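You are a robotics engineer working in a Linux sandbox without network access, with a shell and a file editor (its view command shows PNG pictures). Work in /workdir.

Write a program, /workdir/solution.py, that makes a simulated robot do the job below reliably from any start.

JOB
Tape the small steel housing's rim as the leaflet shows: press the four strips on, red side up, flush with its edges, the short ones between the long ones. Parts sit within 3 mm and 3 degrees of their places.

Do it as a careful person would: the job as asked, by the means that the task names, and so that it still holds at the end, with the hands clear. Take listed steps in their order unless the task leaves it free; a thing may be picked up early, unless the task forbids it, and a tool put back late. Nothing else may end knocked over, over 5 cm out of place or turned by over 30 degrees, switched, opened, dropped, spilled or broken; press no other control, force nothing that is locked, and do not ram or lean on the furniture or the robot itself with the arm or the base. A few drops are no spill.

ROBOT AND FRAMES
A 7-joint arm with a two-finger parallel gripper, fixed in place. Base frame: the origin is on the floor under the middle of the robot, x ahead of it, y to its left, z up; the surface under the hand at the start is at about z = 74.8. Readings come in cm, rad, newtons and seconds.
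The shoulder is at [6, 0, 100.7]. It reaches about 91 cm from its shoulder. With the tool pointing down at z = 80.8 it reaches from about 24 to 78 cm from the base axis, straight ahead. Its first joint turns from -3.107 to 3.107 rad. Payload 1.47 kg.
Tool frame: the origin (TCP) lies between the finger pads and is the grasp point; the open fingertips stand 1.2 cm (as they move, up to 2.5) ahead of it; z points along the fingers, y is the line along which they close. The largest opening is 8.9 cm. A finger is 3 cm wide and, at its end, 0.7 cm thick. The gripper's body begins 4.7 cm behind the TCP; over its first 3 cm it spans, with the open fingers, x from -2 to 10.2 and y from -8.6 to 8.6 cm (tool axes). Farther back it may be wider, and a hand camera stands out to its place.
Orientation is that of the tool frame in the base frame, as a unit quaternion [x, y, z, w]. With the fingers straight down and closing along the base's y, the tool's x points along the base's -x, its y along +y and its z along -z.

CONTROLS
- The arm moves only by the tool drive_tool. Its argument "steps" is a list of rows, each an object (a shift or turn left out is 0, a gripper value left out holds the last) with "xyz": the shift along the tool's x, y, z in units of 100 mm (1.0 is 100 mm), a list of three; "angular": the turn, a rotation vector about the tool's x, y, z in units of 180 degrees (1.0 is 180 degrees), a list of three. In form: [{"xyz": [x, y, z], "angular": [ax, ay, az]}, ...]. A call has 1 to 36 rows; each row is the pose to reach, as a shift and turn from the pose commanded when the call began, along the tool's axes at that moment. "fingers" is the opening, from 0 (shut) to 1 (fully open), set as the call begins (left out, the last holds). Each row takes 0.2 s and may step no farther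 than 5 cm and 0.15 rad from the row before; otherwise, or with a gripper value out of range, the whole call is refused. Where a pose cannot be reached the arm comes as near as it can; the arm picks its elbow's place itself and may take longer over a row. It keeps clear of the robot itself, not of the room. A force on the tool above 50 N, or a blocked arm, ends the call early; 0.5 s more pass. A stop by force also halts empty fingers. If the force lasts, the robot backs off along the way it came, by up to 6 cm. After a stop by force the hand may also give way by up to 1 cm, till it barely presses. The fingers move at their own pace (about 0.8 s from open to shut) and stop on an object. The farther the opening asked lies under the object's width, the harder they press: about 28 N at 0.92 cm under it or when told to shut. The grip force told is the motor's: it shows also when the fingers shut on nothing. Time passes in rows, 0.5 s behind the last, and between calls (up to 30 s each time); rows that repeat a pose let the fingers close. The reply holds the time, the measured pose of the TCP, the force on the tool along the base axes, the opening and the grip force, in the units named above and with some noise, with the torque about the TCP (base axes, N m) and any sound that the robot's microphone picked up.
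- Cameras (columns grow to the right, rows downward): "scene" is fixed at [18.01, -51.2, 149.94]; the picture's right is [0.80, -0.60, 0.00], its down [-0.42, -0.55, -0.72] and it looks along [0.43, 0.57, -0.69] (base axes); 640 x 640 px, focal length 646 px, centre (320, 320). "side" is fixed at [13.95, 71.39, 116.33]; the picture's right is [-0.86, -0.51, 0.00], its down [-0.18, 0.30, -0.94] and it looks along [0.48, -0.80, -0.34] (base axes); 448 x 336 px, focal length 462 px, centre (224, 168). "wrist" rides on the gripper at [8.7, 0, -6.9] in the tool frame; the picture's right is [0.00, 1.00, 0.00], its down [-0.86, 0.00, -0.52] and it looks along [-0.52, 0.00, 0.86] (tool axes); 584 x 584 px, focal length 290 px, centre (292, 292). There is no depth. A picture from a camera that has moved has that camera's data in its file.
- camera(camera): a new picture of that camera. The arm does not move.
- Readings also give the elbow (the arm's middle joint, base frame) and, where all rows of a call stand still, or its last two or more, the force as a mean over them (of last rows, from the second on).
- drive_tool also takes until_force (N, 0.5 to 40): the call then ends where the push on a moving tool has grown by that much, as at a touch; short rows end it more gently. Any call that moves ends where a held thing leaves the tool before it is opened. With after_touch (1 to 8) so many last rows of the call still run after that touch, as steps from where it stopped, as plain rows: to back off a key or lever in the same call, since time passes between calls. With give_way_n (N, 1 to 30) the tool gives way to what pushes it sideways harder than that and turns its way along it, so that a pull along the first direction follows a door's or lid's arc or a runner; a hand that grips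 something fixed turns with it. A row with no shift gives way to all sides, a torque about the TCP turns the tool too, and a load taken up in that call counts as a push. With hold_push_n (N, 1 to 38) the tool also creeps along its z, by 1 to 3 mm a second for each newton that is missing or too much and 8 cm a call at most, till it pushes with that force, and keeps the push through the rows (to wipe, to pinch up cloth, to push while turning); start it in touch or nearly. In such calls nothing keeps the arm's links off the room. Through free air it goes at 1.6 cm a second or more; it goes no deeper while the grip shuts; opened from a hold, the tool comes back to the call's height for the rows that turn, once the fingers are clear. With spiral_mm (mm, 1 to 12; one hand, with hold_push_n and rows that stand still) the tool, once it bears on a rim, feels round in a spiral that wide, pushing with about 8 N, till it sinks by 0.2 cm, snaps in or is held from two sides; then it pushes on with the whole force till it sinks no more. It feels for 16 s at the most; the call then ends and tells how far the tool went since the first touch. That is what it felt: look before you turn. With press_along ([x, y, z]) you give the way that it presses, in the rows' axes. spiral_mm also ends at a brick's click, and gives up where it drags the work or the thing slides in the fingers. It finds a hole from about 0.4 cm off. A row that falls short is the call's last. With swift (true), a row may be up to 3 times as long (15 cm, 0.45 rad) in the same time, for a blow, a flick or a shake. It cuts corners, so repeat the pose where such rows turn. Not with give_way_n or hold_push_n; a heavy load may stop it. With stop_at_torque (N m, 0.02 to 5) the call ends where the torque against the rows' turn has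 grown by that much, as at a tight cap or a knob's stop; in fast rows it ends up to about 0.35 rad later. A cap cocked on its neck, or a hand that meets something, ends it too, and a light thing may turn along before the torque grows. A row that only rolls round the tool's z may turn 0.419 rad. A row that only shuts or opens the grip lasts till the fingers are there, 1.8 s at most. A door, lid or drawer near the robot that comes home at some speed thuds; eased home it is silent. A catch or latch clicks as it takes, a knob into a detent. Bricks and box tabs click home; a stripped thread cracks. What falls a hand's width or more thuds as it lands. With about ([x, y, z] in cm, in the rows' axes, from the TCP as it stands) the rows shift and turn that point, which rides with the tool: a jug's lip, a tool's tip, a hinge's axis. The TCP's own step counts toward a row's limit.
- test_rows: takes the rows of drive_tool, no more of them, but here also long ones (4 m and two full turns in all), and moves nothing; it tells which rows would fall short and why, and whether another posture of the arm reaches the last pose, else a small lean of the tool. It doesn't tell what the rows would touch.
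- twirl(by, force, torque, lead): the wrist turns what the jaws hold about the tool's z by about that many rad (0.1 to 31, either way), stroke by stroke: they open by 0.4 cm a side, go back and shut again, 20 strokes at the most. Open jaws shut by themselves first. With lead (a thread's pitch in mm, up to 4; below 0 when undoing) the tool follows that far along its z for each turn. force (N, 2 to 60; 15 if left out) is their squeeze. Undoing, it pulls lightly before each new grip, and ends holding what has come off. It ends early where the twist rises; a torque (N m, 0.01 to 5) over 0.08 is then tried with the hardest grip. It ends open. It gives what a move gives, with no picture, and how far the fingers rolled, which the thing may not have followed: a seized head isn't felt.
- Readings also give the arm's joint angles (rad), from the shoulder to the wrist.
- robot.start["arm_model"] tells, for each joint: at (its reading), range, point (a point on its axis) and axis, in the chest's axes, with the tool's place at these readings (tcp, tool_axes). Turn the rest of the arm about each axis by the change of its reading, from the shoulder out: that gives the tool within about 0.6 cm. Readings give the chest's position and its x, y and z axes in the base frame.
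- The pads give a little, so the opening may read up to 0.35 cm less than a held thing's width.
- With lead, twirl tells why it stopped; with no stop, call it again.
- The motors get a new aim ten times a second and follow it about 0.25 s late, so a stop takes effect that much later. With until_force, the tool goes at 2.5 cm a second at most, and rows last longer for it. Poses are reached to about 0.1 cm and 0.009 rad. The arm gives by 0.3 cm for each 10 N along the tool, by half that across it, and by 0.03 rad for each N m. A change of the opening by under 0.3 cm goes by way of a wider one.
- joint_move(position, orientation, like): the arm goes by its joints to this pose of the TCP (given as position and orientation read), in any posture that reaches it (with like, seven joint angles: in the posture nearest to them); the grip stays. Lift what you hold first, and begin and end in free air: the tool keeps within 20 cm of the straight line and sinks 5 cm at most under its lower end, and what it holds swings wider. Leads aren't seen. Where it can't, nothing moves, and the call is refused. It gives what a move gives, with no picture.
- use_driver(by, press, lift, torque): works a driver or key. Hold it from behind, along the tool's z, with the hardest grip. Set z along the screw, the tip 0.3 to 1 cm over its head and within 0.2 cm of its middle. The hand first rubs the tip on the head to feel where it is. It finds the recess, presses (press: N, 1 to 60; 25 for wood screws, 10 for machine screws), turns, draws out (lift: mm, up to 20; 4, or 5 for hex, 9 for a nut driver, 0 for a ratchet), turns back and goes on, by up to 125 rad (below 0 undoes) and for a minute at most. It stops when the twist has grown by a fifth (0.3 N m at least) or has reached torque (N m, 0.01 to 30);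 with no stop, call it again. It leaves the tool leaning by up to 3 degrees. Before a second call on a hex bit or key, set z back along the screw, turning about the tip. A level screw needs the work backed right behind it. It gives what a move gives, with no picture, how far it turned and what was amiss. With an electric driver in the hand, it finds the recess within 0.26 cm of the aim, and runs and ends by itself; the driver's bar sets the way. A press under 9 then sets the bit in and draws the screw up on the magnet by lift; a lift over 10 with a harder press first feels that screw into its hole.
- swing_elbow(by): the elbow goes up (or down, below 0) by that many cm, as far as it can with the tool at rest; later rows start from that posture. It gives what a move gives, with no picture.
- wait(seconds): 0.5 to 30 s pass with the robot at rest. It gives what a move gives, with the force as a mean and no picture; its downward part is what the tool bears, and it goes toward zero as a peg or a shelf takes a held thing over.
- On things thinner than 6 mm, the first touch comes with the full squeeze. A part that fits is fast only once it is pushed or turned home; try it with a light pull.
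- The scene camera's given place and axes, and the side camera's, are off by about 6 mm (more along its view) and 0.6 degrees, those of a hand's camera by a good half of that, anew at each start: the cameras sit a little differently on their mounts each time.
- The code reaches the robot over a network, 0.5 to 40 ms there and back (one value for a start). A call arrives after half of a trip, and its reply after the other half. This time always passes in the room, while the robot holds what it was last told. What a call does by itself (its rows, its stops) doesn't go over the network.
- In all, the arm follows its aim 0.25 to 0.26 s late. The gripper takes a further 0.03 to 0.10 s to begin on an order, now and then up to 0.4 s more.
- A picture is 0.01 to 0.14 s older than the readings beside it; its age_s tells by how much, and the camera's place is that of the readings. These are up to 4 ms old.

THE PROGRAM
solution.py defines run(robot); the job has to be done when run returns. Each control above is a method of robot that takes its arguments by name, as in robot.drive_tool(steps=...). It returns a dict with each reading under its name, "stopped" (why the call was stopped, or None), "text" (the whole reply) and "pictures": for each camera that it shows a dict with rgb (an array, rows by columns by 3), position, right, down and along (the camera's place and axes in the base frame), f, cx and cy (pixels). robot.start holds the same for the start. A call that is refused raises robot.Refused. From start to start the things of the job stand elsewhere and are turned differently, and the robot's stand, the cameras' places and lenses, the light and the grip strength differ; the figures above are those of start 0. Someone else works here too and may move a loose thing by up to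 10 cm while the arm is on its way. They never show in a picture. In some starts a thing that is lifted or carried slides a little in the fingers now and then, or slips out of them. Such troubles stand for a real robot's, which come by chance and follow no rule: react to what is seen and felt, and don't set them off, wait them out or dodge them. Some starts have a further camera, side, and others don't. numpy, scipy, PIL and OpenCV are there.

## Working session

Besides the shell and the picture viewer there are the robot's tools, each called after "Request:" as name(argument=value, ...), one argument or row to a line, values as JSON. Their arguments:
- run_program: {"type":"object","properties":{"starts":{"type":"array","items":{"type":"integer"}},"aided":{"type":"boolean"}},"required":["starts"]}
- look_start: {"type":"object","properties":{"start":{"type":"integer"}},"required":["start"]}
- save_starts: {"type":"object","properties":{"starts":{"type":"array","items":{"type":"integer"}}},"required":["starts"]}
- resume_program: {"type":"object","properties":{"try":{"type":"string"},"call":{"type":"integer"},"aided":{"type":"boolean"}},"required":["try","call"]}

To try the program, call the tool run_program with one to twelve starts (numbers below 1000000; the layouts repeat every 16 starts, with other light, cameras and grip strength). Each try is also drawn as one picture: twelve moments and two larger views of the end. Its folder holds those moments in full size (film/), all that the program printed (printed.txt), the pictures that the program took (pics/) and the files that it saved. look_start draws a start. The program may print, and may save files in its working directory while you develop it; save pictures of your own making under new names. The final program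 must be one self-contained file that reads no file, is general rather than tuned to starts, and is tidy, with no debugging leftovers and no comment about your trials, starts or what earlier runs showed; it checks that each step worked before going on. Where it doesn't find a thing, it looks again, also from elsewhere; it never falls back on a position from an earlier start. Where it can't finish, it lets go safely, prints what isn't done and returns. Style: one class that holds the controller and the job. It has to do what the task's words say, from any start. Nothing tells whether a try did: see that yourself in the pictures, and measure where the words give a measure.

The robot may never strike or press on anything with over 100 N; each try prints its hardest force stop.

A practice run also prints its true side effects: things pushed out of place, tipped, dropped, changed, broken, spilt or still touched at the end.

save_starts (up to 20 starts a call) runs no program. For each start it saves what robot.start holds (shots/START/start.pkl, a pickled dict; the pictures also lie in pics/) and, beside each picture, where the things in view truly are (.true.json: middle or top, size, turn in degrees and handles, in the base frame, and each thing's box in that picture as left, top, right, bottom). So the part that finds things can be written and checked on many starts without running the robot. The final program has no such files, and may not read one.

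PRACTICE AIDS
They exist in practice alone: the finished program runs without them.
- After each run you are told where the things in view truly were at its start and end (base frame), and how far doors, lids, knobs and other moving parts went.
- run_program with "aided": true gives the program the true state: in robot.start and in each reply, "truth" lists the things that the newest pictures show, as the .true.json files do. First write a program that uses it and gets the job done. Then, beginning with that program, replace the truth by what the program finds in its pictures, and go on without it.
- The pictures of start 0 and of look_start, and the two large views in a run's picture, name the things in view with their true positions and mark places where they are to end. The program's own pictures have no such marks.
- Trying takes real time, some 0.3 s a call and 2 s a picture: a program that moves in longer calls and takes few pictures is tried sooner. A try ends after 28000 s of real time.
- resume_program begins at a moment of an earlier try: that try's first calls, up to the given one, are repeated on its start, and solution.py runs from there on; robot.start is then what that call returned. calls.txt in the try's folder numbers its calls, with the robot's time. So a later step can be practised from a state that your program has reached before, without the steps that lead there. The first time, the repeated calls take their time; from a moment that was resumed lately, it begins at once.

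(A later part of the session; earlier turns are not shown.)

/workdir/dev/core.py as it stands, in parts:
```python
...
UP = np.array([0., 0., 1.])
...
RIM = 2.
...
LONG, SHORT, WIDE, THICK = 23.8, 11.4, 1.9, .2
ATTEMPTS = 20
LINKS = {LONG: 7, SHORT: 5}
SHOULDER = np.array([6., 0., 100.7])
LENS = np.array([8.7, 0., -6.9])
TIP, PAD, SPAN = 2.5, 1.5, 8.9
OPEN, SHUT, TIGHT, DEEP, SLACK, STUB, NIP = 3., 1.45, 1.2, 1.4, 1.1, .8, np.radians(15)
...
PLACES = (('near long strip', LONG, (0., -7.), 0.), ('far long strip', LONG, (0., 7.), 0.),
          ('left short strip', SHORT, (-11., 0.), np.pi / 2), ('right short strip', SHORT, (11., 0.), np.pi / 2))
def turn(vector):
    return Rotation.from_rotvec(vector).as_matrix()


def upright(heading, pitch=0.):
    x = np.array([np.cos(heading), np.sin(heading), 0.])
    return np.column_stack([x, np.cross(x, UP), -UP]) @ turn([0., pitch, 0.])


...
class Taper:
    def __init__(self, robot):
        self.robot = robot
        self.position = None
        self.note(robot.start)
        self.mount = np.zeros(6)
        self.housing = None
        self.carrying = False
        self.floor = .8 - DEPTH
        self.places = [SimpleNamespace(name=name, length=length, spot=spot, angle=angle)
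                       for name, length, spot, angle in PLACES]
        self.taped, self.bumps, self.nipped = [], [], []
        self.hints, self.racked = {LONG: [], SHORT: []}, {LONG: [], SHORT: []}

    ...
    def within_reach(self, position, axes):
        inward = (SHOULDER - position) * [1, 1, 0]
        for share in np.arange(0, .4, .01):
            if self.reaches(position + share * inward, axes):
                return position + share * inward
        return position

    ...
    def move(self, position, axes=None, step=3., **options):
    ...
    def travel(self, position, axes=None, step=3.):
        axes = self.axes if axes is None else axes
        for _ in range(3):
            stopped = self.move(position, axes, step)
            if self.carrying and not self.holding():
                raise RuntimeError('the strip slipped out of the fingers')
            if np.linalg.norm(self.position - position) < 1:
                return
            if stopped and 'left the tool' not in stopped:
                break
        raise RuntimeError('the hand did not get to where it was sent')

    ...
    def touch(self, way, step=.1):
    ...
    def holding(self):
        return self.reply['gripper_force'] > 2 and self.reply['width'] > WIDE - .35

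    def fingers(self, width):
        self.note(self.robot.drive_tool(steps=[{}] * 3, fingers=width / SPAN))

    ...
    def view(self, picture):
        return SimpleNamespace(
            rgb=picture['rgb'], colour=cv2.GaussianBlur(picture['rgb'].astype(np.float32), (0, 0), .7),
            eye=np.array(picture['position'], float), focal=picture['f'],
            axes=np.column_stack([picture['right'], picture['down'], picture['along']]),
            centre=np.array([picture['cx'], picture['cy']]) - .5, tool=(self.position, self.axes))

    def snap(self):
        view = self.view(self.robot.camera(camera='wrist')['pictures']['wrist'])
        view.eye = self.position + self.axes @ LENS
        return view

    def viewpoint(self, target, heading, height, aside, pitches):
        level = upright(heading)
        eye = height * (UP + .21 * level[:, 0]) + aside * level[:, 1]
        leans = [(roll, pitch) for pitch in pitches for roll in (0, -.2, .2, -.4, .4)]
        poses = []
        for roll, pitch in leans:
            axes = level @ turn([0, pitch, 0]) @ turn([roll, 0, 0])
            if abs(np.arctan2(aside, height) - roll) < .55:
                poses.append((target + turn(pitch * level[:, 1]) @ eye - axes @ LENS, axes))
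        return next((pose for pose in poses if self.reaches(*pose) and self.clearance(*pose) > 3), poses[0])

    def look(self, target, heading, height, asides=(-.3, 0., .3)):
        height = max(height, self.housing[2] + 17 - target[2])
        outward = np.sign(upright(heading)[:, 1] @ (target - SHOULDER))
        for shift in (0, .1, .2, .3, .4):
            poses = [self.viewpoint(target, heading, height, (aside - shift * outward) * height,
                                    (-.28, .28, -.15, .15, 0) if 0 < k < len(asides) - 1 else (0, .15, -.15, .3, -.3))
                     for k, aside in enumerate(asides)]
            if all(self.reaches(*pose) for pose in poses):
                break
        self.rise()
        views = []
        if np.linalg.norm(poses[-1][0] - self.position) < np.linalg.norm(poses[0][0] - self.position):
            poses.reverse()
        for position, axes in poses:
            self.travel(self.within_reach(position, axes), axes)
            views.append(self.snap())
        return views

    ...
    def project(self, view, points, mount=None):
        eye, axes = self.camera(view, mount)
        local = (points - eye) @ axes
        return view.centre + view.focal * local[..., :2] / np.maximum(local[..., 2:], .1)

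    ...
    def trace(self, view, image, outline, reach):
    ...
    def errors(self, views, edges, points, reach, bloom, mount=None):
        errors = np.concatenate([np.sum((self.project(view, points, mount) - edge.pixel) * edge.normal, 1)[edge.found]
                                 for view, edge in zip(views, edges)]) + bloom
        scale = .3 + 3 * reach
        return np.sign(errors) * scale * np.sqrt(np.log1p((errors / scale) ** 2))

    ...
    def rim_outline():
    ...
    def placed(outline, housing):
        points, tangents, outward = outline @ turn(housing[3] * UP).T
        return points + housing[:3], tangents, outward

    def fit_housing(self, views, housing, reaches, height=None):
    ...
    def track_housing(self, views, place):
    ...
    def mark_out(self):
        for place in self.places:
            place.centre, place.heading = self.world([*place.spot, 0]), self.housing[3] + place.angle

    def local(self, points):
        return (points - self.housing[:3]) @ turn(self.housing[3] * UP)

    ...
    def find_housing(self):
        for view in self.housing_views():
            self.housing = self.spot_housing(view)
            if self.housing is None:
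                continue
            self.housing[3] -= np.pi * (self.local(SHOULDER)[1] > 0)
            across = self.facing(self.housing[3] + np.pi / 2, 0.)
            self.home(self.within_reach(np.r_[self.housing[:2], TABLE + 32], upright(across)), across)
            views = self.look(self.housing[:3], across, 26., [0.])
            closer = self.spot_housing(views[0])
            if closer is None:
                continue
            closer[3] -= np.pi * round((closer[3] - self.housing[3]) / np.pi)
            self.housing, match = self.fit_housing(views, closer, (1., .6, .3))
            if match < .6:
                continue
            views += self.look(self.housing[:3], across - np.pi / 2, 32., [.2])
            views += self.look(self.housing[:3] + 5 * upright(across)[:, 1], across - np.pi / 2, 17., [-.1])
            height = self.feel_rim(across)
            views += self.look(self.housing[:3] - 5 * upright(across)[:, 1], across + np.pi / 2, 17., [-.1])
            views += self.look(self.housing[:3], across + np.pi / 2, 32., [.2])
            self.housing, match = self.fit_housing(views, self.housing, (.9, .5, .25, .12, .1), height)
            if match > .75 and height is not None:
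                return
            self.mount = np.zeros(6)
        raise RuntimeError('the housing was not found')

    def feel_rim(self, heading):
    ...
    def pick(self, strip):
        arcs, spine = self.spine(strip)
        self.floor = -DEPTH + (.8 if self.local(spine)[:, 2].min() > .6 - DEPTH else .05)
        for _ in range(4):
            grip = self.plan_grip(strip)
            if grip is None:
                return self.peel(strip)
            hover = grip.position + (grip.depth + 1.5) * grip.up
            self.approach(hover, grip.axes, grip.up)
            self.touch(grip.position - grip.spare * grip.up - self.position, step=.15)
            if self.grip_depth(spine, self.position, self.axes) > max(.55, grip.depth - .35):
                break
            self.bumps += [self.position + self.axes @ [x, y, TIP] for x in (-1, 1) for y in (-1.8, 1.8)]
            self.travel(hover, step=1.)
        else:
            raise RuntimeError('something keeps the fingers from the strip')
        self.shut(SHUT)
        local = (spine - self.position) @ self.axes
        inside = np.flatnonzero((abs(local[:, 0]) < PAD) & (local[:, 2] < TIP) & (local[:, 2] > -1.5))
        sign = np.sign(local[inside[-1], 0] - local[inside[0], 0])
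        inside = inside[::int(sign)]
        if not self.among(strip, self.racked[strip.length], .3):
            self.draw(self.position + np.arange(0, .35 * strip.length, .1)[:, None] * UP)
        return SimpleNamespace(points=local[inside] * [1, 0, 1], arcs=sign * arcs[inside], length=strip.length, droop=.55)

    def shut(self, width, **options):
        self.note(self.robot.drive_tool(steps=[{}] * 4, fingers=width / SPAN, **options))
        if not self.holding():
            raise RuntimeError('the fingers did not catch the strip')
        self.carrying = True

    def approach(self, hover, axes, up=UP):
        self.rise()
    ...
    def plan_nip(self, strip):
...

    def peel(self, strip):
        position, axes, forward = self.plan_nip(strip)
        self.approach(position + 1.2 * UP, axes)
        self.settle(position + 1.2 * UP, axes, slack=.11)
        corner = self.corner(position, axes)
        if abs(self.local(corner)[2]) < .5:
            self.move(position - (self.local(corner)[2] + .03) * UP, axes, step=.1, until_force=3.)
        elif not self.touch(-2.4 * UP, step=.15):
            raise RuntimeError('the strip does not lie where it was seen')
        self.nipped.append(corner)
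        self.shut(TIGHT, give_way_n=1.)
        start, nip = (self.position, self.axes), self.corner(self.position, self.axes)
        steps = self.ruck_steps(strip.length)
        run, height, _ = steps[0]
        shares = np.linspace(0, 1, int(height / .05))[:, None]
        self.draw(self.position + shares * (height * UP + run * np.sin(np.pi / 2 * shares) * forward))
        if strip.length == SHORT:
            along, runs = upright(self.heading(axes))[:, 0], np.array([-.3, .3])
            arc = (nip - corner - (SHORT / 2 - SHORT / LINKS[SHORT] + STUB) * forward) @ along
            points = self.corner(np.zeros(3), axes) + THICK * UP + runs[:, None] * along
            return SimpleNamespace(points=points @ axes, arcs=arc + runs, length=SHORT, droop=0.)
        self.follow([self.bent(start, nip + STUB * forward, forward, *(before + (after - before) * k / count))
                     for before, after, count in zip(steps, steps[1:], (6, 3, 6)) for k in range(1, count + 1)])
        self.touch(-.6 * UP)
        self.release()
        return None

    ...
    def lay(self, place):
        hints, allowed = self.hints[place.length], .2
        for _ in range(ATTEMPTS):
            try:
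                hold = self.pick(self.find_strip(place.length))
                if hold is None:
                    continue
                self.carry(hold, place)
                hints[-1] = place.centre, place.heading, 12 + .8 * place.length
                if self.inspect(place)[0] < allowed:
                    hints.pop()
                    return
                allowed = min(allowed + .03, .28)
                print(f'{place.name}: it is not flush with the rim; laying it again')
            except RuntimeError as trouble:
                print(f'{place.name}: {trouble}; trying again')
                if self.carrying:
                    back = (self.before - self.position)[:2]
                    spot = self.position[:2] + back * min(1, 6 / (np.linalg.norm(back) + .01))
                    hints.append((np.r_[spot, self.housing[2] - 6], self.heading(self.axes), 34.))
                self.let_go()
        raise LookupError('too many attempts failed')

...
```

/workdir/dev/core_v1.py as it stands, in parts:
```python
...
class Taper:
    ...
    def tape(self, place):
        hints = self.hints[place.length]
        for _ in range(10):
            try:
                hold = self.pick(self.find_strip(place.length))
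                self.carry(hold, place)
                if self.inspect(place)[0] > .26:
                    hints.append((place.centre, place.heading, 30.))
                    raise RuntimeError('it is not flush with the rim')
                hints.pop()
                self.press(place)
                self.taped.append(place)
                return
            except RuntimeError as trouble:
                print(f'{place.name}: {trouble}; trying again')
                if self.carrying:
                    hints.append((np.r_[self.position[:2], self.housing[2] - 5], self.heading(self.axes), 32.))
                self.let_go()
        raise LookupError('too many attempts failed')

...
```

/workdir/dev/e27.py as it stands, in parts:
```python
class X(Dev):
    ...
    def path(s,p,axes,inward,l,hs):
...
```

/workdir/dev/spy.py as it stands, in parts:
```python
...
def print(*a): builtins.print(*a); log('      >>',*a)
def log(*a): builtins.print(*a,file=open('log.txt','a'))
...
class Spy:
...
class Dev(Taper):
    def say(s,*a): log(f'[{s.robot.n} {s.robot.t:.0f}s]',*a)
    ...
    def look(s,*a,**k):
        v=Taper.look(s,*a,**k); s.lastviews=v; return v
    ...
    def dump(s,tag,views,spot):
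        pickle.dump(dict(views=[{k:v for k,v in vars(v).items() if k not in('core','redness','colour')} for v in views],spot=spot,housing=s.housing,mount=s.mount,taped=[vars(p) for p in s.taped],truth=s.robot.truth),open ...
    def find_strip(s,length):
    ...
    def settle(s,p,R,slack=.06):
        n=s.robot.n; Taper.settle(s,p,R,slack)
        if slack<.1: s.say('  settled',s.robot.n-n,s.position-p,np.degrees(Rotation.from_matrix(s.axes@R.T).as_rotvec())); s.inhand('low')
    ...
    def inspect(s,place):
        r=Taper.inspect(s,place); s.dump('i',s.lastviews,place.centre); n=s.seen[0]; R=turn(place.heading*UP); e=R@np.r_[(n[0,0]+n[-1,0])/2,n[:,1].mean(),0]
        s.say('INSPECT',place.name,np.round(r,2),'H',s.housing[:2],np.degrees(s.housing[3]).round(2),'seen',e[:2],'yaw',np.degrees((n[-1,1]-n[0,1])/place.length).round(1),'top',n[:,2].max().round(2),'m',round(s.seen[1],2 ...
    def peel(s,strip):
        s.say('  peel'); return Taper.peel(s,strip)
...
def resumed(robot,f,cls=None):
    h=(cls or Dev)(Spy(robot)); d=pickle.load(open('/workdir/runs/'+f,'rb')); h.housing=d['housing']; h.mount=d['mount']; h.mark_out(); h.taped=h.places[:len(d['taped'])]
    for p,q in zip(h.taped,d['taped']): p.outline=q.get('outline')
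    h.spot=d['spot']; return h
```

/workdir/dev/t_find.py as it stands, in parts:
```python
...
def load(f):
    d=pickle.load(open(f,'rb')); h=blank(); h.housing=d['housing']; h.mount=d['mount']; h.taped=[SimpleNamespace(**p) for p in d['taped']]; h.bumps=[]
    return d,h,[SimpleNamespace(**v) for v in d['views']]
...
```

```bash
cd /workdir; cat > dev/t_cal.py <<'EOF'
import sys,glob,pickle,time; sys.path.insert(0,'dev')
from core import *
np.set_printoptions(precision=2,suppress=True,linewidth=200)
def blank():
    h=Taper.__new__(Taper); h.taped=[]; h.bumps=[]; h.mount=np.zeros(6)
    h.places=[SimpleNamespace(name=n,length=l,spot=s,angle=a) for n,l,s,a in PLACES]; return h
def views(d):
    V=[SimpleNamespace(**v) for v in d['views']]
    for v in V: v.colour=cv2.GaussianBlur(v.rgb.astype(np.float32),(0,0),.7)
    return V
if __name__=='__main__':
  for f in sys.argv[1:]:
    d=pickle.load(open(f,'rb')); V=views(d); h=blank(); print(f,d['true']['centre'])
    for sel in (range(5),range(9),range(17)):
        h.mount=np.zeros(6)
        g,q=h.fit_housing([V[i] for i in sel],d['housing'],(.5,.25,.12,.1),d['height']); out=[]
        for k in range(4):
            h.housing=g; h.mark_out(); h.track_housing(V[9+2*k:11+2*k],h.places[k]); out.append(np.r_[(h.housing-g)[:2],np.degrees(h.housing-g)[3]])
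        print(' ',len(sel),g[:3],round(np.degrees(g[3]),2),h.mount[:3],np.degrees(h.mount[3:]),*out)
EOF
python dev/t_cal.py runs/049_start*/h.pkl
```

```text
runs/049_start11/h.pkl [57.3, 0.3, 78.7]
  5 [57.36  0.29 82.18] -90.02 [-0.1  -0.37 -0.13] [-0.05 -0.01 -0.2 ] [-0.01 -0.    0.02] [ 0.04 -0.02 -0.03] [-0.04 -0.   -0.  ] [-0.03 -0.03  0.06]
  9 [57.36  0.29 82.18] -90.07 [-0.09 -0.38 -0.13] [-0.09 -0.04 -0.15] [-0.   -0.    0.02] [ 0.03  0.   -0.02] [-0.05 -0.    0.01] [-0.02 -0.03  0.07]
  17 [57.35  0.28 82.18] -90.0 [-0.11 -0.42 -0.15] [-0.16  0.02 -0.17] [-0.01  0.01 -0.03] [ 0.03 -0.   -0.02] [-0.02  0.   -0.03] [-0.   -0.02  0.04]
runs/049_start2/h.pkl [62.3, -9.7, 78.7]
  5 [62.31 -9.69 82.19] -90.19 [ 0.11 -0.    0.45] [-0.21  0.3   0.06] [-0.01 -0.01 -0.  ] [-0.02  0.03  0.03] [-0.05 -0.04  0.06] [ 0.02 -0.01  0.02]
  9 [62.31 -9.7  82.19] -89.99 [0.08 0.05 0.47] [-0.05  0.41 -0.12] [-0.01  0.    0.05] [-0.01 -0.01 -0.04] [-0.03 -0.01  0.02] [-0.02  0.01  0.01]
  17 [62.3  -9.7  82.19] -89.99 [0.08 0.02 0.47] [-0.11  0.4  -0.12] [-0.01  0.    0.03] [-0.   -0.01 -0.03] [-0.01 -0.01  0.01] [-0.01  0.01  0.  ]
runs/049_start3/h.pkl [62.3, -9.7, 78.7]
  5 [62.27 -9.64 82.19] -89.88 [-0.23  0.14  0.18] [-0.08 -0.05  0.44] [-0.07  0.02 -0.02] [-0.03  0.01  0.11] [ 0.01 -0.01  0.01] [-0.01  0.01 -0.04]
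  9 [62.26 -9.62 82.19] -89.94 [-0.2   0.15  0.21] [-0.05 -0.14  0.48] [-0.06 -0.   -0.01] [-0.01  0.    0.09] [-0.   -0.03  0.03] [-0.   -0.02 -0.03]
  17 [62.26 -9.62 82.19] -89.93 [-0.21  0.16  0.21] [-0.04 -0.12  0.49] [-0.05 -0.   -0.02] [0.   0.   0.07] [-0.   -0.02  0.01] [ 0.   -0.   -0.05]
runs/049_start4/h.pkl [57.3, 0.3, 78.7]
  5 [57.28  0.31 82.18] -89.86 [-0.36  0.21  0.2 ] [-0.32 -0.01  0.15] [-0.03 -0.01  0.06] [-0.01 -0.07 -0.04] [ 0.04  0.   -0.02] [-0.01 -0.01  0.02]
  9 [57.28  0.3  82.18] -90.02 [-0.32  0.18  0.19] [-0.41 -0.13  0.26] [-0.02 -0.01  0.04] [-0.01 -0.01 -0.  ] [ 0.01 -0.01  0.02] [ 0.02 -0.01  0.04]
  17 [57.28  0.3  82.18] -90.0 [-0.32  0.2   0.19] [-0.38 -0.13  0.26] [-0.01 -0.    0.03] [-0.01 -0.01 -0.02] [ 0.   -0.01  0.01] [0.01 0.   0.03]
runs/049_start6/h.pkl [57.3, -9.7, 78.7]
  5 [57.31 -9.71 82.18] -90.19 [-0.23 -0.08  0.5 ] [-0.28  0.29  0.32] [-0.03 -0.02  0.04] [ 0.02  0.05 -0.03] [-0.05 -0.04  0.01] [ 0.03 -0.01  0.  ]
  9 [57.32 -9.71 82.18] -90.03 [-0.24 -0.04  0.51] [-0.2   0.36  0.16] [-0.02 -0.    0.07] [ 0.03  0.01 -0.05] [-0.03 -0.02 -0.  ] [-0.    0.   -0.02]
  17 [57.31 -9.71 82.18] -90.0 [-0.25 -0.05  0.5 ] [-0.21  0.38  0.14] [-0.02 -0.    0.07] [ 0.02  0.01 -0.04] [-0.02 -0.03 -0.01] [-0.    0.   -0.02]
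runs/049_start8/h.pkl [57.3, 0.3, 78.7]
  5 [57.3   0.32 82.18] -90.18 [ 0.23 -0.04 -0.33] [-0.28  0.38  0.29] [-0.09  0.03  0.02] [-0.01  0.05  0.03] [-0.06 -0.02 -0.03] [ 0.02 -0.02  0.07]
  9 [57.3   0.32 82.18] -89.96 [ 0.17 -0.01 -0.32] [-0.2   0.53  0.15] [-0.09  0.05  0.01] [-0.01  0.01 -0.01] [-0.03 -0.02 -0.1 ] [-0.   -0.01  0.01]
  17 [57.29  0.33 82.18] -89.97 [ 0.18  0.   -0.33] [-0.17  0.5   0.14] [-0.07  0.03  0.01] [ 0.01 -0.   -0.03] [-0.02 -0.02 -0.1 ] [ 0.   -0.    0.01]
```

```bash
cd /workdir; cat > dev/t_cal2.py <<'EOF'
import sys; sys.path.insert(0,'dev')
from t_cal import *
# residual (cm) of each rim edge against how much its side face is turned to the camera
rows=[]
for f in sys.argv[1:]:
    d=pickle.load(open(f,'rb')); V=views(d); h=blank()
    g,q=h.fit_housing(V,d['housing'],(.5,.25,.12,.1),d['height']); o=h.placed(h.rim_outline(),g)
    for v in V:
        e=h.trace(v,v.colour,o,.25); w=v.eye-o[0]; face=np.sum(w*o[2],1)/w[:,2]
        sp=np.sum((h.project(v,o[0]+.05*o[2])-h.project(v,o[0]))*e.normal,1)/.05
        for k in np.flatnonzero(e.found): rows.append((k>=96,face[k],e.shift[k]/sp[k]))
r=np.array(rows)
for inner in (0,1):
    for a,b in ((-2,-.5),(-.5,-.25),(-.25,0),(0,.12),(.12,.25),(.25,.4),(.4,.6),(.6,2)):
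        m=(r[:,0]==inner)&(r[:,1]>=a)&(r[:,1]<b)
        if m.sum(): print(inner,a,b,m.sum(),np.percentile(r[m,2],[10,25,50,75,90]).round(3))
EOF
python dev/t_cal2.py runs/049_start*/h.pkl
```

```text
0 -2 -0.5 3131 [-0.02  0.    0.02  0.05  0.07]
0 -0.5 -0.25 1196 [-0.02 -0.01  0.01  0.03  0.05]
0 -0.25 0 2871 [-0.03 -0.01  0.01  0.02  0.04]
0 0 0.12 288 [-0.01  0.    0.02  0.04  0.07]
0 0.12 0.25 576 [-0.03 -0.01  0.    0.02  0.03]
1 -0.5 -0.25 158 [-0.03 -0.01  0.    0.02  0.03]
1 -0.25 0 726 [-0.04 -0.02  0.    0.02  0.04]
1 0 0.12 1293 [-0.02 -0.01  0.01  0.02  0.04]
1 0.12 0.25 1754 [-0.01 -0.    0.01  0.02  0.04]
1 0.25 0.4 906 [-0.01  0.01  0.02  0.04  0.05]
1 0.4 0.6 2702 [-0.01  0.    0.02  0.04  0.06]
1 0.6 2 656 [-0.02 -0.    0.01  0.04  0.06]
```

```bash
cd /workdir; cat > dev/t_cal3.py <<'EOF'
import sys; sys.path.insert(0,'dev')
from t_cal import *
for f in sys.argv[1:]:
    d=pickle.load(open(f,'rb')); V=views(d); h=blank(); print(f)
    g,q=h.fit_housing(V,d['housing'],(.5,.25,.12,.1),d['height']); rim=h.rim_outline()
    M=Rotation.from_matrix([v.tool[1].T@v.axes for v in V]).mean().as_matrix(); out=[]
    for v in V:
        e=h.trace(v,v.colour,h.placed(rim,g),.25)
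        x=least_squares(lambda x:h.errors([v],[e],h.placed(rim,g+[x[0],x[1],0,x[2]])[0],.1,x[3]),np.zeros(4)).x
        out.append(np.r_[x[:2],np.degrees(Rotation.from_matrix(v.axes@(v.tool[1]@M).T).as_rotvec())[:2]])
    print(np.array(out).T)
EOF
python dev/t_cal3.py runs/049_start{3,8,2}/h.pkl
```

```text
runs/049_start3/h.pkl
[[ 0.01 -0.01  0.02  0.01 -0.01 -0.03 -0.   -0.   -0.01  0.01 -0.06  0.02 -0.03 -0.    0.    0.01 -0.03]
 [ 0.02  0.02 -0.01 -0.05  0.01  0.02  0.04 -0.01  0.01 -0.01  0.01  0.01 -0.01 -0.02 -0.03 -0.01  0.01]
 [ 0.13  0.02  0.07  0.21  0.25  0.19  0.13  0.09  0.11 -0.02 -0.01  0.1   0.14  0.09  0.16  0.11  0.09]
 [-0.02  0.17  0.18  0.12  0.08  0.05 -0.05  0.03  0.13  0.11  0.15  0.14  0.19  0.08  0.07  0.01  0.12]]
runs/049_start8/h.pkl
[[ 0.02  0.01  0.02  0.01  0.02 -0.03  0.01 -0.05  0.03 -0.04 -0.07  0.02 -0.01 -0.03  0.01  0.01 -0.  ]
 [ 0.02 -0.02 -0.01 -0.01 -0.01  0.02  0.02 -0.02 -0.01  0.04  0.02 -0.   -0.   -0.02  0.01  0.01  0.  ]
 [-0.05 -0.03 -0.    0.02  0.    0.03  0.    0.07 -0.04 -0.05  0.07 -0.05 -0.07  0.06  0.05  0.03  0.03]
 [-0.03  0.02  0.11 -0.03 -0.04  0.06 -0.01 -0.03  0.03 -0.01  0.06 -0.06  0.03  0.11 -0.    0.07  0.13]]
runs/049_start2/h.pkl
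[[ 0.02 -0.01  0.01  0.01 -0.02 -0.    0.01 -0.01  0.02 -0.01  0.   -0.02  0.   -0.01 -0.01 -0.01  0.  ]
 [ 0.01 -0.02  0.02  0.02 -0.02 -0.02 -0.01 -0.01 -0.    0.01 -0.01 -0.01 -0.01 -0.02 -0.    0.01  0.03]
 [-0.02 -0.05 -0.04  0.03 -0.05 -0.   -0.08 -0.   -0.07  0.04 -0.01 -0.03 -0.09 -0.02 -0.09 -0.01 -0.  ]
 [-0.03 -0.01  0.02  0.02  0.06  0.    0.    0.07 -0.08  0.01 -0.02 -0.02 -0.04  0.03  0.08  0.04  0.02]]
```

```bash
cd /workdir; cat > dev/t_cal4.py <<'EOF'
import sys; sys.path.insert(0,'dev')
from t_cal import *
np.set_printoptions(precision=3,suppress=True,linewidth=200)
for f in sys.argv[1:]:
    d=pickle.load(open(f,'rb')); V=views(d)[:9]; h=blank(); t=np.array(d['true']['centre'][:2])
    M=Rotation.from_matrix([v.tool[1].T@v.axes for v in V]).mean().as_matrix(); out=[]
    W=np.mean([Rotation.from_matrix(v.axes@(v.tool[1]@M).T).as_rotvec() for v in V],0)
    for mode in (0,1):
        for v in V:
            v.eye=v.tool[0]+v.tool[1]@LENS
            if mode: v.axes=v.tool[1]@M
        h.mount=np.zeros(6); g,q=h.fit_housing(V,d['housing'],(.5,.25,.12,.1),d['height']); out.append(np.r_[g[:2]-t,np.degrees(g[3])+90,q])
    print(f,*out,np.degrees(W), M.round(4).ravel() if 0 else '')
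print(M)
EOF
python dev/t_cal4.py runs/049_start*/h.pkl runs/047_start*/h.pkl; cat start0/pics/000_wrist.json
```

```text
runs/049_start11/h.pkl [ 0.055 -0.013 -0.068  0.966] [0.015 0.019 0.024 0.964] [-0.058 -0.073 -0.   ] 
runs/049_start2/h.pkl [0.01  0.001 0.008 0.954] [0.016 0.02  0.055 0.955] [-0.035  0.008 -0.003] 
runs/049_start3/h.pkl [-0.044  0.083  0.056  0.941] [ 0.011  0.009 -0.089  0.971] [0.13  0.094 0.008] 
runs/049_start4/h.pkl [-0.018  0.001 -0.016  0.985] [0.008 0.04  0.026 0.981] [-0.074  0.057  0.   ] 
runs/049_start6/h.pkl [ 0.015 -0.008 -0.035  0.974] [ 0.021  0.006 -0.032  0.974] [-0.03   0.011  0.   ] 
runs/049_start8/h.pkl [-0.005  0.021  0.035  0.957] [0.002 0.022 0.063 0.949] [ 0.004  0.017 -0.   ] 
runs/047_start0/h.pkl [-0.002  0.066 -0.021  0.979] [0.012 0.017 0.027 0.979] [ 0.101  0.025 -0.   ] 
runs/047_start7/h.pkl [0.011 0.048 0.001 0.976] [0.006 0.041 0.04  0.964] [ 0.016 -0.011  0.   ] 
[[ 0.    -0.856 -0.517]
 [ 1.     0.    -0.001]
 [ 0.001 -0.517  0.856]]
{"position": [36.7, 8.87, 109.14], "right": [-0.0001, 1.0, 0.0022], "down": [0.8562, -0.001, 0.5167], "along": [0.5167, 0.0018, -0.8562], "f": 290.0, "cx": 292.0, "cy": 292.0, "age_s": 0.042}
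```

```bash
cd /workdir; python - <<'EOF'
s=open('dev/core.py').read()
def rep(a,b,n=1):
    global s
    assert s.count(a)==n,(s.count(a),a)
    s=s.replace(a,b)
rep("LENS = np.array([8.7, 0., -6.9])\n","")
rep("""        self.mount = np.zeros(6)
        self.housing = None
""","""        wrist = self.view(robot.start['pictures']['wrist'])
        self.lens, self.lens_axes = self.axes.T @ (wrist.eye - self.position), self.axes.T @ wrist.axes
        self.mount = np.zeros(6)
        self.housing = None
""")
rep("view.eye = self.position + self.axes @ LENS\n","view.eye, view.axes = self.position + self.axes @ self.lens, self.axes @ self.lens_axes\n")
rep("axes @ LENS, axes))","axes @ self.lens, axes))")
rep("""            self.travel(self.within_reach(position, axes), axes)
            views.append""","""            if self.move(self.within_reach(position, axes), axes) and np.linalg.norm(self.reply['force']) > 8:
                raise RuntimeError('the hand met something on its way')
            views.append""")
rep("""                raise RuntimeError('the strip slipped out of the fingers')
            if np.linalg.norm(self.position - position) < 1:
""","""                raise RuntimeError('the strip slipped out of the fingers')
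            if np.linalg.norm(self.reply['force']) > 12:
                raise RuntimeError('the hand met something on its way')
            if np.linalg.norm(self.position - position) < 1:
""")
rep("""            views += self.look(self.housing[:3], across - np.pi / 2, 32., [.2])
            views += self.look(self.housing[:3] + 5 * upright(across)[:, 1], across - np.pi / 2, 17., [-.1])
            height = self.feel_rim(across)
            views += self.look(self.housing[:3] - 5 * upright(across)[:, 1], across + np.pi / 2, 17., [-.1])
            views += self.look(self.housing[:3], across + np.pi / 2, 32., [.2])
""","""            centre, aside = self.housing[:3], 5 * upright(across)[:, 1]
            views += self.look(centre, across - np.pi / 2, 31., (-.3, .25))
            views += self.look(centre + aside, across - np.pi / 2, 17., [-.1])
            views += self.look(centre, across, 26., (-.35, .35))
            height = self.feel_rim(across)
            views += self.look(centre - aside, across + np.pi / 2, 17., [-.1])
            views += self.look(centre, across + np.pi / 2, 31., (-.3, .25))
""")
rep("""        self.shut(SHUT)
        local""","""        if not self.shut(SHUT):
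            raise RuntimeError('the fingers did not catch the strip')
        self.carrying = True
        local""")
rep("""        if not self.holding():
            raise RuntimeError('the fingers did not catch the strip')
        self.carrying = True

    def approach""","""        return self.holding()

    def approach""")
rep("""    def peel(self, strip):
        position, axes, forward = self.plan_nip(strip)
        self.approach(position + 1.2 * UP, axes)
        self.settle(position + 1.2 * UP, axes, slack=.11)
        corner = self.corner(position, axes)
        if abs(self.local(corner)[2]) < .5:
            self.move(position - (self.local(corner)[2] + .03) * UP, axes, step=.1, until_force=3.)
        elif not self.touch(-2.4 * UP, step=.15):
            raise RuntimeError('the strip does not lie where it was seen')
        self.nipped.append(corner)
        self.shut(TIGHT, give_way_n=1.)
""","""    def nip(self, position, axes):
        self.approach(position + 1.2 * UP, axes)
        self.settle(position + 1.2 * UP, axes, slack=.11)
        level = self.local(self.corner(position, axes))[2]
        if abs(level) > .5:
            return self.touch(-2.4 * UP, step=.15) and self.shut(TIGHT, give_way_n=1.)
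        position = position - level * UP
        for _ in range(6):
            self.move(position, axes, step=.1, until_force=3.)
            caught = self.shut(TIGHT, give_way_n=1.)
            if caught and self.reply['width'] < (WIDE + RIM) / 2:
                return True
            position[2] = self.position[2] + (.08 if caught else -.08)
            self.fingers(OPEN)
        return False

    def peel(self, strip):
        position, axes, forward = self.plan_nip(strip)
        corner = self.corner(position, axes)
        self.nipped.append(corner)
        if not self.nip(position, axes):
            raise RuntimeError('the fingers did not catch the strip')
        self.carrying = True
""")
rep("hints, allowed = self.hints[place.length], .2","hints = self.hints[place.length]")
rep("if self.inspect(place)[0] < allowed:","if self.inspect(place)[0] < FLUSH:")
rep("""                allowed = min(allowed + .03, .28)
""","")
rep("ATTEMPTS = 20\n","ATTEMPTS = 16\nFLUSH = .27\n")
open('dev/core.py','w').write(s)
s=open('dev/spy.py').read()
rep("mount=s.mount,taped","mount=s.mount,lens=(s.lens,s.lens_axes),taped")
rep("""    h=(cls or Dev)(Spy(robot)); d=pickle.load(open('/workdir/runs/'+f,'rb')); h.housing""","""    r=Spy(robot); r.start=dict(r.start,pictures=dict(wrist=dict(rgb=np.zeros((4,4,3)),position=[0,0,0],right=[1,0,0],down=[0,1,0],along=[0,0,1],f=1,cx=0,cy=0)))
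    h=(cls or Dev)(r); d=pickle.load(open('/workdir/runs/'+f,'rb')); h.lens,h.lens_axes=d.get('lens',(np.array([8.67,0,-6.94]),turn(np.radians([-24.39,-24.42,87.59])))); h.housing""")
rep("""    def peel(s,strip):""","""    def shut(s,*a,**k):
        r=Taper.shut(s,*a,**k)
        if k: s.say('  nip',r,s.reply['width'],s.local(s.corner(s.position,s.axes)),s.reply['force'])
        return r
    def peel(s,strip):""")
open('dev/spy.py','w').write(s)
EOF
cat > dev/sum.py <<'EOF'
import sys,re,glob
for r in sys.argv[1:]:
    L=open(r+'/log.txt').read().split('\n'); print('==',r,L[0][-60:])
    seen={}
    for l in L:
        l=l.replace('array','').replace(' strip','')
        if 'INSPECT' in l:
            m=re.search(r'INSPECT (\w+ \w+) \[(.*?)\].*seen (\[.*?\]) yaw (\S+).* m (\S+)',l); seen.setdefault(m[1],[]).append(' '.join(f'{m[2].split()[0]}{m[3]}y{m[4]}'.split())+('' if float(m[5])>.9 else ' m'+m[5]))
        elif 'END' in l:
            m=re.search(r'END (\w+ \w+) \(\((\[.*?\])\), (\S+), (\[.*?\])',l)
            print('  ',m[1],'true',m[2],m[3],m[4],'| seen',*seen.get(m[1],[]),sep=' ') if m else print(l)
        elif 'DROP' in l or '>> ' in l and 'slipped' not in l or '!!' in l and 'left the tool' not in l or 'nip' in l or re.search(r'\]      (long|short)',l): print(' '.join(l.split())[:120])
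    print('  ',L[-2][:12])
EOF
cat dev/core.py dev/spy.py > solution.py; python -c "import solution"
```

```text
(no output)
```

Request:
run_program(
  starts=[1,2,3,4,6,7,8,9,10,11,12,14],
  aided=true,
)

```text
start 1: the program ran to its end; ended at 513 s after 351 calls; force stops 0; side effects: none; picture: runs/050_start1/film.png
truly, at the start (base frame, cm): long foam tape strip middle [63.9, 20.1, 77.7], turned -90.0 degrees; long foam tape strip middle [69.9, 18.5, 77.7], turned -90.0 degrees; short foam tape strip middle [63.8, -32.5, 78.1], turned -91.0 degrees; short foam tape strip middle [69.8, -32.9, 78.1], turned -89.0 degrees
truly, at the end (base frame, cm): long foam tape strip middle [55.4, -9.7, 82.3], turned -90.0 degrees; long foam tape strip middle [69.4, -9.5, 82.3], turned -90.0 degrees; short foam tape strip middle [62.5, 1.3, 82.3], turned 180.0 degrees; short foam tape strip middle [62.5, -20.8, 82.3], turned 0.0 degrees; small steel housing middle [62.4, -9.7, 78.7], turned -90.0 degrees; taping leaflet middle [89.9, -4.7, 87.3], turned -97.0 degrees
far long strip: the strip slipped out of the fingers; trying again
far long strip: the strip slipped out of the fingers; trying again
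far long strip: the strip slipped out of the fingers; trying again

start 2: the program ran to its end; ended at 406 s after 300 calls; force stops 0; side effects: none; picture: runs/050_start2/film.png
truly, at the start (base frame, cm): long foam tape strip middle [63.9, 20.1, 77.7], turned -90.0 degrees; long foam tape strip middle [69.9, 18.5, 77.7], turned -90.0 degrees; short foam tape strip middle [63.8, -32.5, 78.1], turned -91.0 degrees; short foam tape strip middle [69.8, -32.9, 78.1], turned -88.0 degrees; small steel housing middle [62.3, -9.7, 78.7], turned -90.0 degrees
truly, at the end (base frame, cm): long foam tape strip middle [55.4, -9.7, 82.3], turned -90.0 degrees; long foam tape strip middle [69.4, -9.8, 82.3], turned -90.0 degrees; short foam tape strip middle [62.3, 1.2, 82.3], turned 180.0 degrees; short foam tape strip middle [62.4, -20.6, 82.3], turned 0.0 degrees; small steel housing middle [62.4, -9.7, 78.7], turned -90.0 degrees; taping leaflet middle [89.7, -11.1, 87.3], turned -87.0 degrees

start 3: the program ran to its end; ended at 400 s after 295 calls; force stops 0; side effects: none; picture: runs/050_start3/film.png
truly, at the start (base frame, cm): long foam tape strip middle [63.9, 20.1, 77.7], turned -90.0 degrees; long foam tape strip middle [69.9, 18.5, 77.7], turned -90.0 degrees; short foam tape strip middle [63.8, -32.5, 78.1], turned -91.0 degrees; short foam tape strip middle [69.8, -32.9, 78.1], turned -89.0 degrees; small steel housing middle [62.3, -9.7, 78.7], turned -90.0 degrees
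truly, at the end (base frame, cm): long foam tape strip middle [55.5, -9.7, 82.3], turned -90.0 degrees; long foam tape strip middle [69.4, -9.6, 82.3], turned -90.0 degrees; short foam tape strip middle [62.4, 1.3, 82.3], turned -180.0 degrees; short foam tape strip middle [62.3, -20.7, 82.3], turned 0.0 degrees; small steel housing middle [62.4, -9.7, 78.7], turned -90.0 degrees; taping leaflet middle [87.4, 0.0, 87.3], turned -86.0 degrees

start 4: the program ran to its end; ended at 408 s after 300 calls; force stops 0; side effects: none; picture: runs/050_start4/film.png
truly, at the start (base frame, cm): long foam tape strip middle [58.9, 30.1, 77.7], turned -90.0 degrees; long foam tape strip middle [64.9, 28.5, 77.7], turned -90.0 degrees; short foam tape strip middle [58.8, -22.5, 78.1], turned -91.0 degrees; short foam tape strip middle [64.8, -22.9, 78.1], turned -88.0 degrees; small steel housing middle [57.3, 0.3, 78.7], turned -90.0 degrees
truly, at the end (base frame, cm): long foam tape strip middle [50.2, 0.3, 82.3], turned -90.0 degrees; long foam tape strip middle [64.3, 0.4, 82.3], turned -89.0 degrees; short foam tape strip middle [57.2, 11.4, 82.3], turned -179.0 degrees; short foam tape strip middle [57.4, -10.7, 82.3], turned 1.0 degrees; small steel housing middle [57.3, 0.3, 78.7], turned -89.0 degrees; taping leaflet middle [83.4, 0.2, 87.3], turned -90.0 degrees

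start 6: the program ran to its end; ended at 395 s after 296 calls; force stops 0; side effects: none; picture: runs/050_start6/film.png
truly, at the start (base frame, cm): long foam tape strip middle [58.9, 20.1, 77.7], turned -90.0 degrees; long foam tape strip middle [64.9, 18.5, 77.7], turned -90.0 degrees; short foam tape strip middle [58.8, -32.5, 78.1], turned -91.0 degrees; short foam tape strip middle [64.8, -32.9, 78.1], turned -89.0 degrees; small steel housing middle [57.3, -9.7, 78.7], turned -90.0 degrees
truly, at the end (base frame, cm): long foam tape strip middle [50.4, -9.8, 82.3], turned -90.0 degrees; long foam tape strip middle [64.5, -9.6, 82.3], turned -90.0 degrees; short foam tape strip middle [57.4, 1.2, 82.3], turned 180.0 degrees; short foam tape strip middle [57.3, -20.8, 82.3], turned 0.0 degrees; small steel housing middle [57.4, -9.7, 78.7], turned -90.0 degrees; taping leaflet middle [84.1, 0.8, 87.3], turned -84.0 degrees

start 7: the program ran to its end; ended at 460 s after 346 calls; force stops 0; side effects: none; picture: runs/050_start7/film.png
truly, at the start (base frame, cm): long foam tape strip middle [58.9, 20.1, 77.7], turned -90.0 degrees; long foam tape strip middle [64.9, 18.5, 77.7], turned -90.0 degrees; short foam tape strip middle [58.8, -32.5, 78.1], turned -91.0 degrees; short foam tape strip middle [64.8, -32.9, 78.1], turned -88.0 degrees; small steel housing middle [57.3, -9.7, 78.7], turned -90.0 degrees; taping leaflet middle [89.0, -17.2, 87.3], turned -93.0 degrees
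truly, at the end (base frame, cm): long foam tape strip middle [39.5, 21.7, 75.0], turned -102.0 degrees; long foam tape strip middle [50.4, -9.7, 82.3], turned -90.0 degrees; short foam tape strip middle [57.4, 1.3, 82.3], turned 180.0 degrees; short foam tape strip middle [57.4, -20.6, 82.3], turned 0.0 degrees; small steel housing middle [57.4, -9.7, 78.7], turned -90.0 degrees; taping leaflet middle [89.0, -17.2, 87.3], turned -93.0 degrees
near long strip: the strip slipped out of the fingers; trying again
not done: the far long strip, because it is nowhere to be seen

start 8: the program ran to its end; ended at 394 s after 294 calls; force stops 0; side effects: none; picture: runs/050_start8/film.png
truly, at the start (base frame, cm): long foam tape strip middle [58.9, 30.1, 77.7], turned -90.0 degrees; long foam tape strip middle [64.9, 28.5, 77.7], turned -90.0 degrees; short foam tape strip middle [58.8, -22.5, 78.1], turned -91.0 degrees; short foam tape strip middle [64.8, -22.9, 78.1], turned -88.0 degrees; small steel housing middle [57.3, 0.3, 78.7], turned -90.0 degrees
truly, at the end (base frame, cm): long foam tape strip middle [50.4, 0.2, 82.3], turned -90.0 degrees; long foam tape strip middle [64.4, 0.3, 82.3], turned -90.0 degrees; short foam tape strip middle [57.5, 11.3, 82.3], turned 180.0 degrees; short foam tape strip middle [57.5, -10.7, 82.3], turned 0.0 degrees; small steel housing middle [57.4, 0.3, 78.7], turned -90.0 degrees; taping leaflet middle [87.4, -4.7, 87.3], turned -91.0 degrees

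start 9: the program ran to its end; ended at 461 s after 333 calls; force stops 0; side effects: none; picture: runs/050_start9/film.png
truly, at the start (base frame, cm): long foam tape strip middle [63.9, 15.1, 77.7], turned -90.0 degrees; long foam tape strip middle [69.9, 13.5, 77.7], turned -90.0 degrees; short foam tape strip middle [63.8, -37.5, 78.1], turned -91.0 degrees; short foam tape strip middle [69.8, -37.9, 78.1], turned -89.0 degrees; small steel housing middle [62.3, -14.7, 78.7], turned -90.0 degrees
truly, at the end (base frame, cm): long foam tape strip middle [55.3, -14.7, 82.3], turned -90.0 degrees; long foam tape strip middle [69.4, -14.6, 82.3], turned -90.0 degrees; short foam tape strip middle [62.3, -3.6, 82.3], turned -180.0 degrees; short foam tape strip middle [62.4, -25.7, 82.3], turned 0.0 degrees; small steel housing middle [62.3, -14.7, 78.7], turned -90.0 degrees; taping leaflet middle [88.2, -12.0, 87.3], turned -101.0 degrees
right short strip: the strip slipped out of the fingers; trying again

start 10: the program ran to its end; ended at 414 s after 303 calls; force stops 0; side effects: none; picture: runs/050_start10/film.png
truly, at the start (base frame, cm): long foam tape strip middle [63.9, 30.1, 77.7], turned -90.0 degrees; long foam tape strip middle [69.9, 28.5, 77.7], turned -90.0 degrees; short foam tape strip middle [63.8, -22.5, 78.1], turned -91.0 degrees; short foam tape strip middle [69.8, -22.9, 78.1], turned -89.0 degrees
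truly, at the end (base frame, cm): long foam tape strip middle [55.4, 0.4, 82.3], turned -90.0 degrees; long foam tape strip middle [69.4, 0.3, 82.3], turned -90.0 degrees; short foam tape strip middle [62.3, 11.3, 82.3], turned -180.0 degrees; short foam tape strip middle [62.4, -10.7, 82.3], turned 0.0 degrees; small steel housing middle [62.4, 0.3, 78.7], turned -90.0 degrees; taping leaflet middle [89.2, 2.5, 87.3], turned -103.0 degrees

start 11: the program ran to its end; ended at 410 s after 302 calls; force stops 0; side effects: none; picture: runs/050_start11/film.png
truly, at the start (base frame, cm): long foam tape strip middle [58.9, 30.1, 77.7], turned -90.0 degrees; long foam tape strip middle [64.9, 28.5, 77.7], turned -90.0 degrees; short foam tape strip middle [58.8, -22.5, 78.1], turned -91.0 degrees; short foam tape strip middle [64.8, -22.9, 78.1], turned -89.0 degrees; small steel housing middle [57.3, 0.3, 78.7], turned -90.0 degrees
truly, at the end (base frame, cm): long foam tape strip middle [50.4, 0.3, 82.3], turned -90.0 degrees; long foam tape strip middle [64.4, 0.3, 82.3], turned -91.0 degrees; short foam tape strip middle [57.4, 11.4, 82.3], turned 180.0 degrees; short foam tape strip middle [57.4, -10.6, 82.3], turned 0.0 degrees; small steel housing middle [57.4, 0.4, 78.7], turned -90.0 degrees; taping leaflet middle [84.3, -0.8, 87.3], turned -97.0 degrees

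start 12: the program ran to its end; ended at 400 s after 301 calls; force stops 0; side effects: none; picture: runs/050_start12/film.png
truly, at the start (base frame, cm): long foam tape strip middle [58.9, 20.1, 77.7], turned -90.0 degrees; long foam tape strip middle [64.9, 18.5, 77.7], turned -90.0 degrees; short foam tape strip middle [58.8, -32.5, 78.1], turned -91.0 degrees; short foam tape strip middle [64.8, -32.9, 78.1], turned -88.0 degrees; small steel housing middle [57.3, -9.7, 78.7], turned -90.0 degrees
truly, at the end (base frame, cm): long foam tape strip middle [50.4, -9.8, 82.3], turned -90.0 degrees; long foam tape strip middle [64.4, -9.6, 82.3], turned -89.0 degrees; short foam tape strip middle [57.4, 1.2, 82.3], turned 180.0 degrees; short foam tape strip middle [57.5, -20.8, 82.3], turned 0.0 degrees; small steel housing middle [57.4, -9.8, 78.7], turned -90.0 degrees; taping leaflet middle [87.0, -19.1, 87.3], turned -90.0 degrees

start 14: the program ran to its end; ended at 401 s after 296 calls; force stops 0; side effects: none; picture: runs/050_start14/film.png
truly, at the start (base frame, cm): long foam tape strip middle [63.9, 30.1, 77.7], turned -90.0 degrees; long foam tape strip middle [69.9, 28.5, 77.7], turned -90.0 degrees; short foam tape strip middle [63.8, -22.5, 78.1], turned -91.0 degrees; short foam tape strip middle [69.8, -22.9, 78.1], turned -88.0 degrees; small steel housing middle [62.3, 0.3, 78.7], turned -90.0 degrees
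truly, at the end (base frame, cm): long foam tape strip middle [55.4, 0.4, 82.3], turned -90.0 degrees; long foam tape strip middle [69.4, 0.4, 82.3], turned -90.0 degrees; short foam tape strip middle [62.3, 11.4, 82.3], turned -180.0 degrees; short foam tape strip middle [62.4, -10.6, 82.3], turned 0.0 degrees; small steel housing middle [62.4, 0.4, 78.7], turned -90.0 degrees; taping leaflet middle [84.8, -6.9, 87.3], turned -89.0 degrees
```

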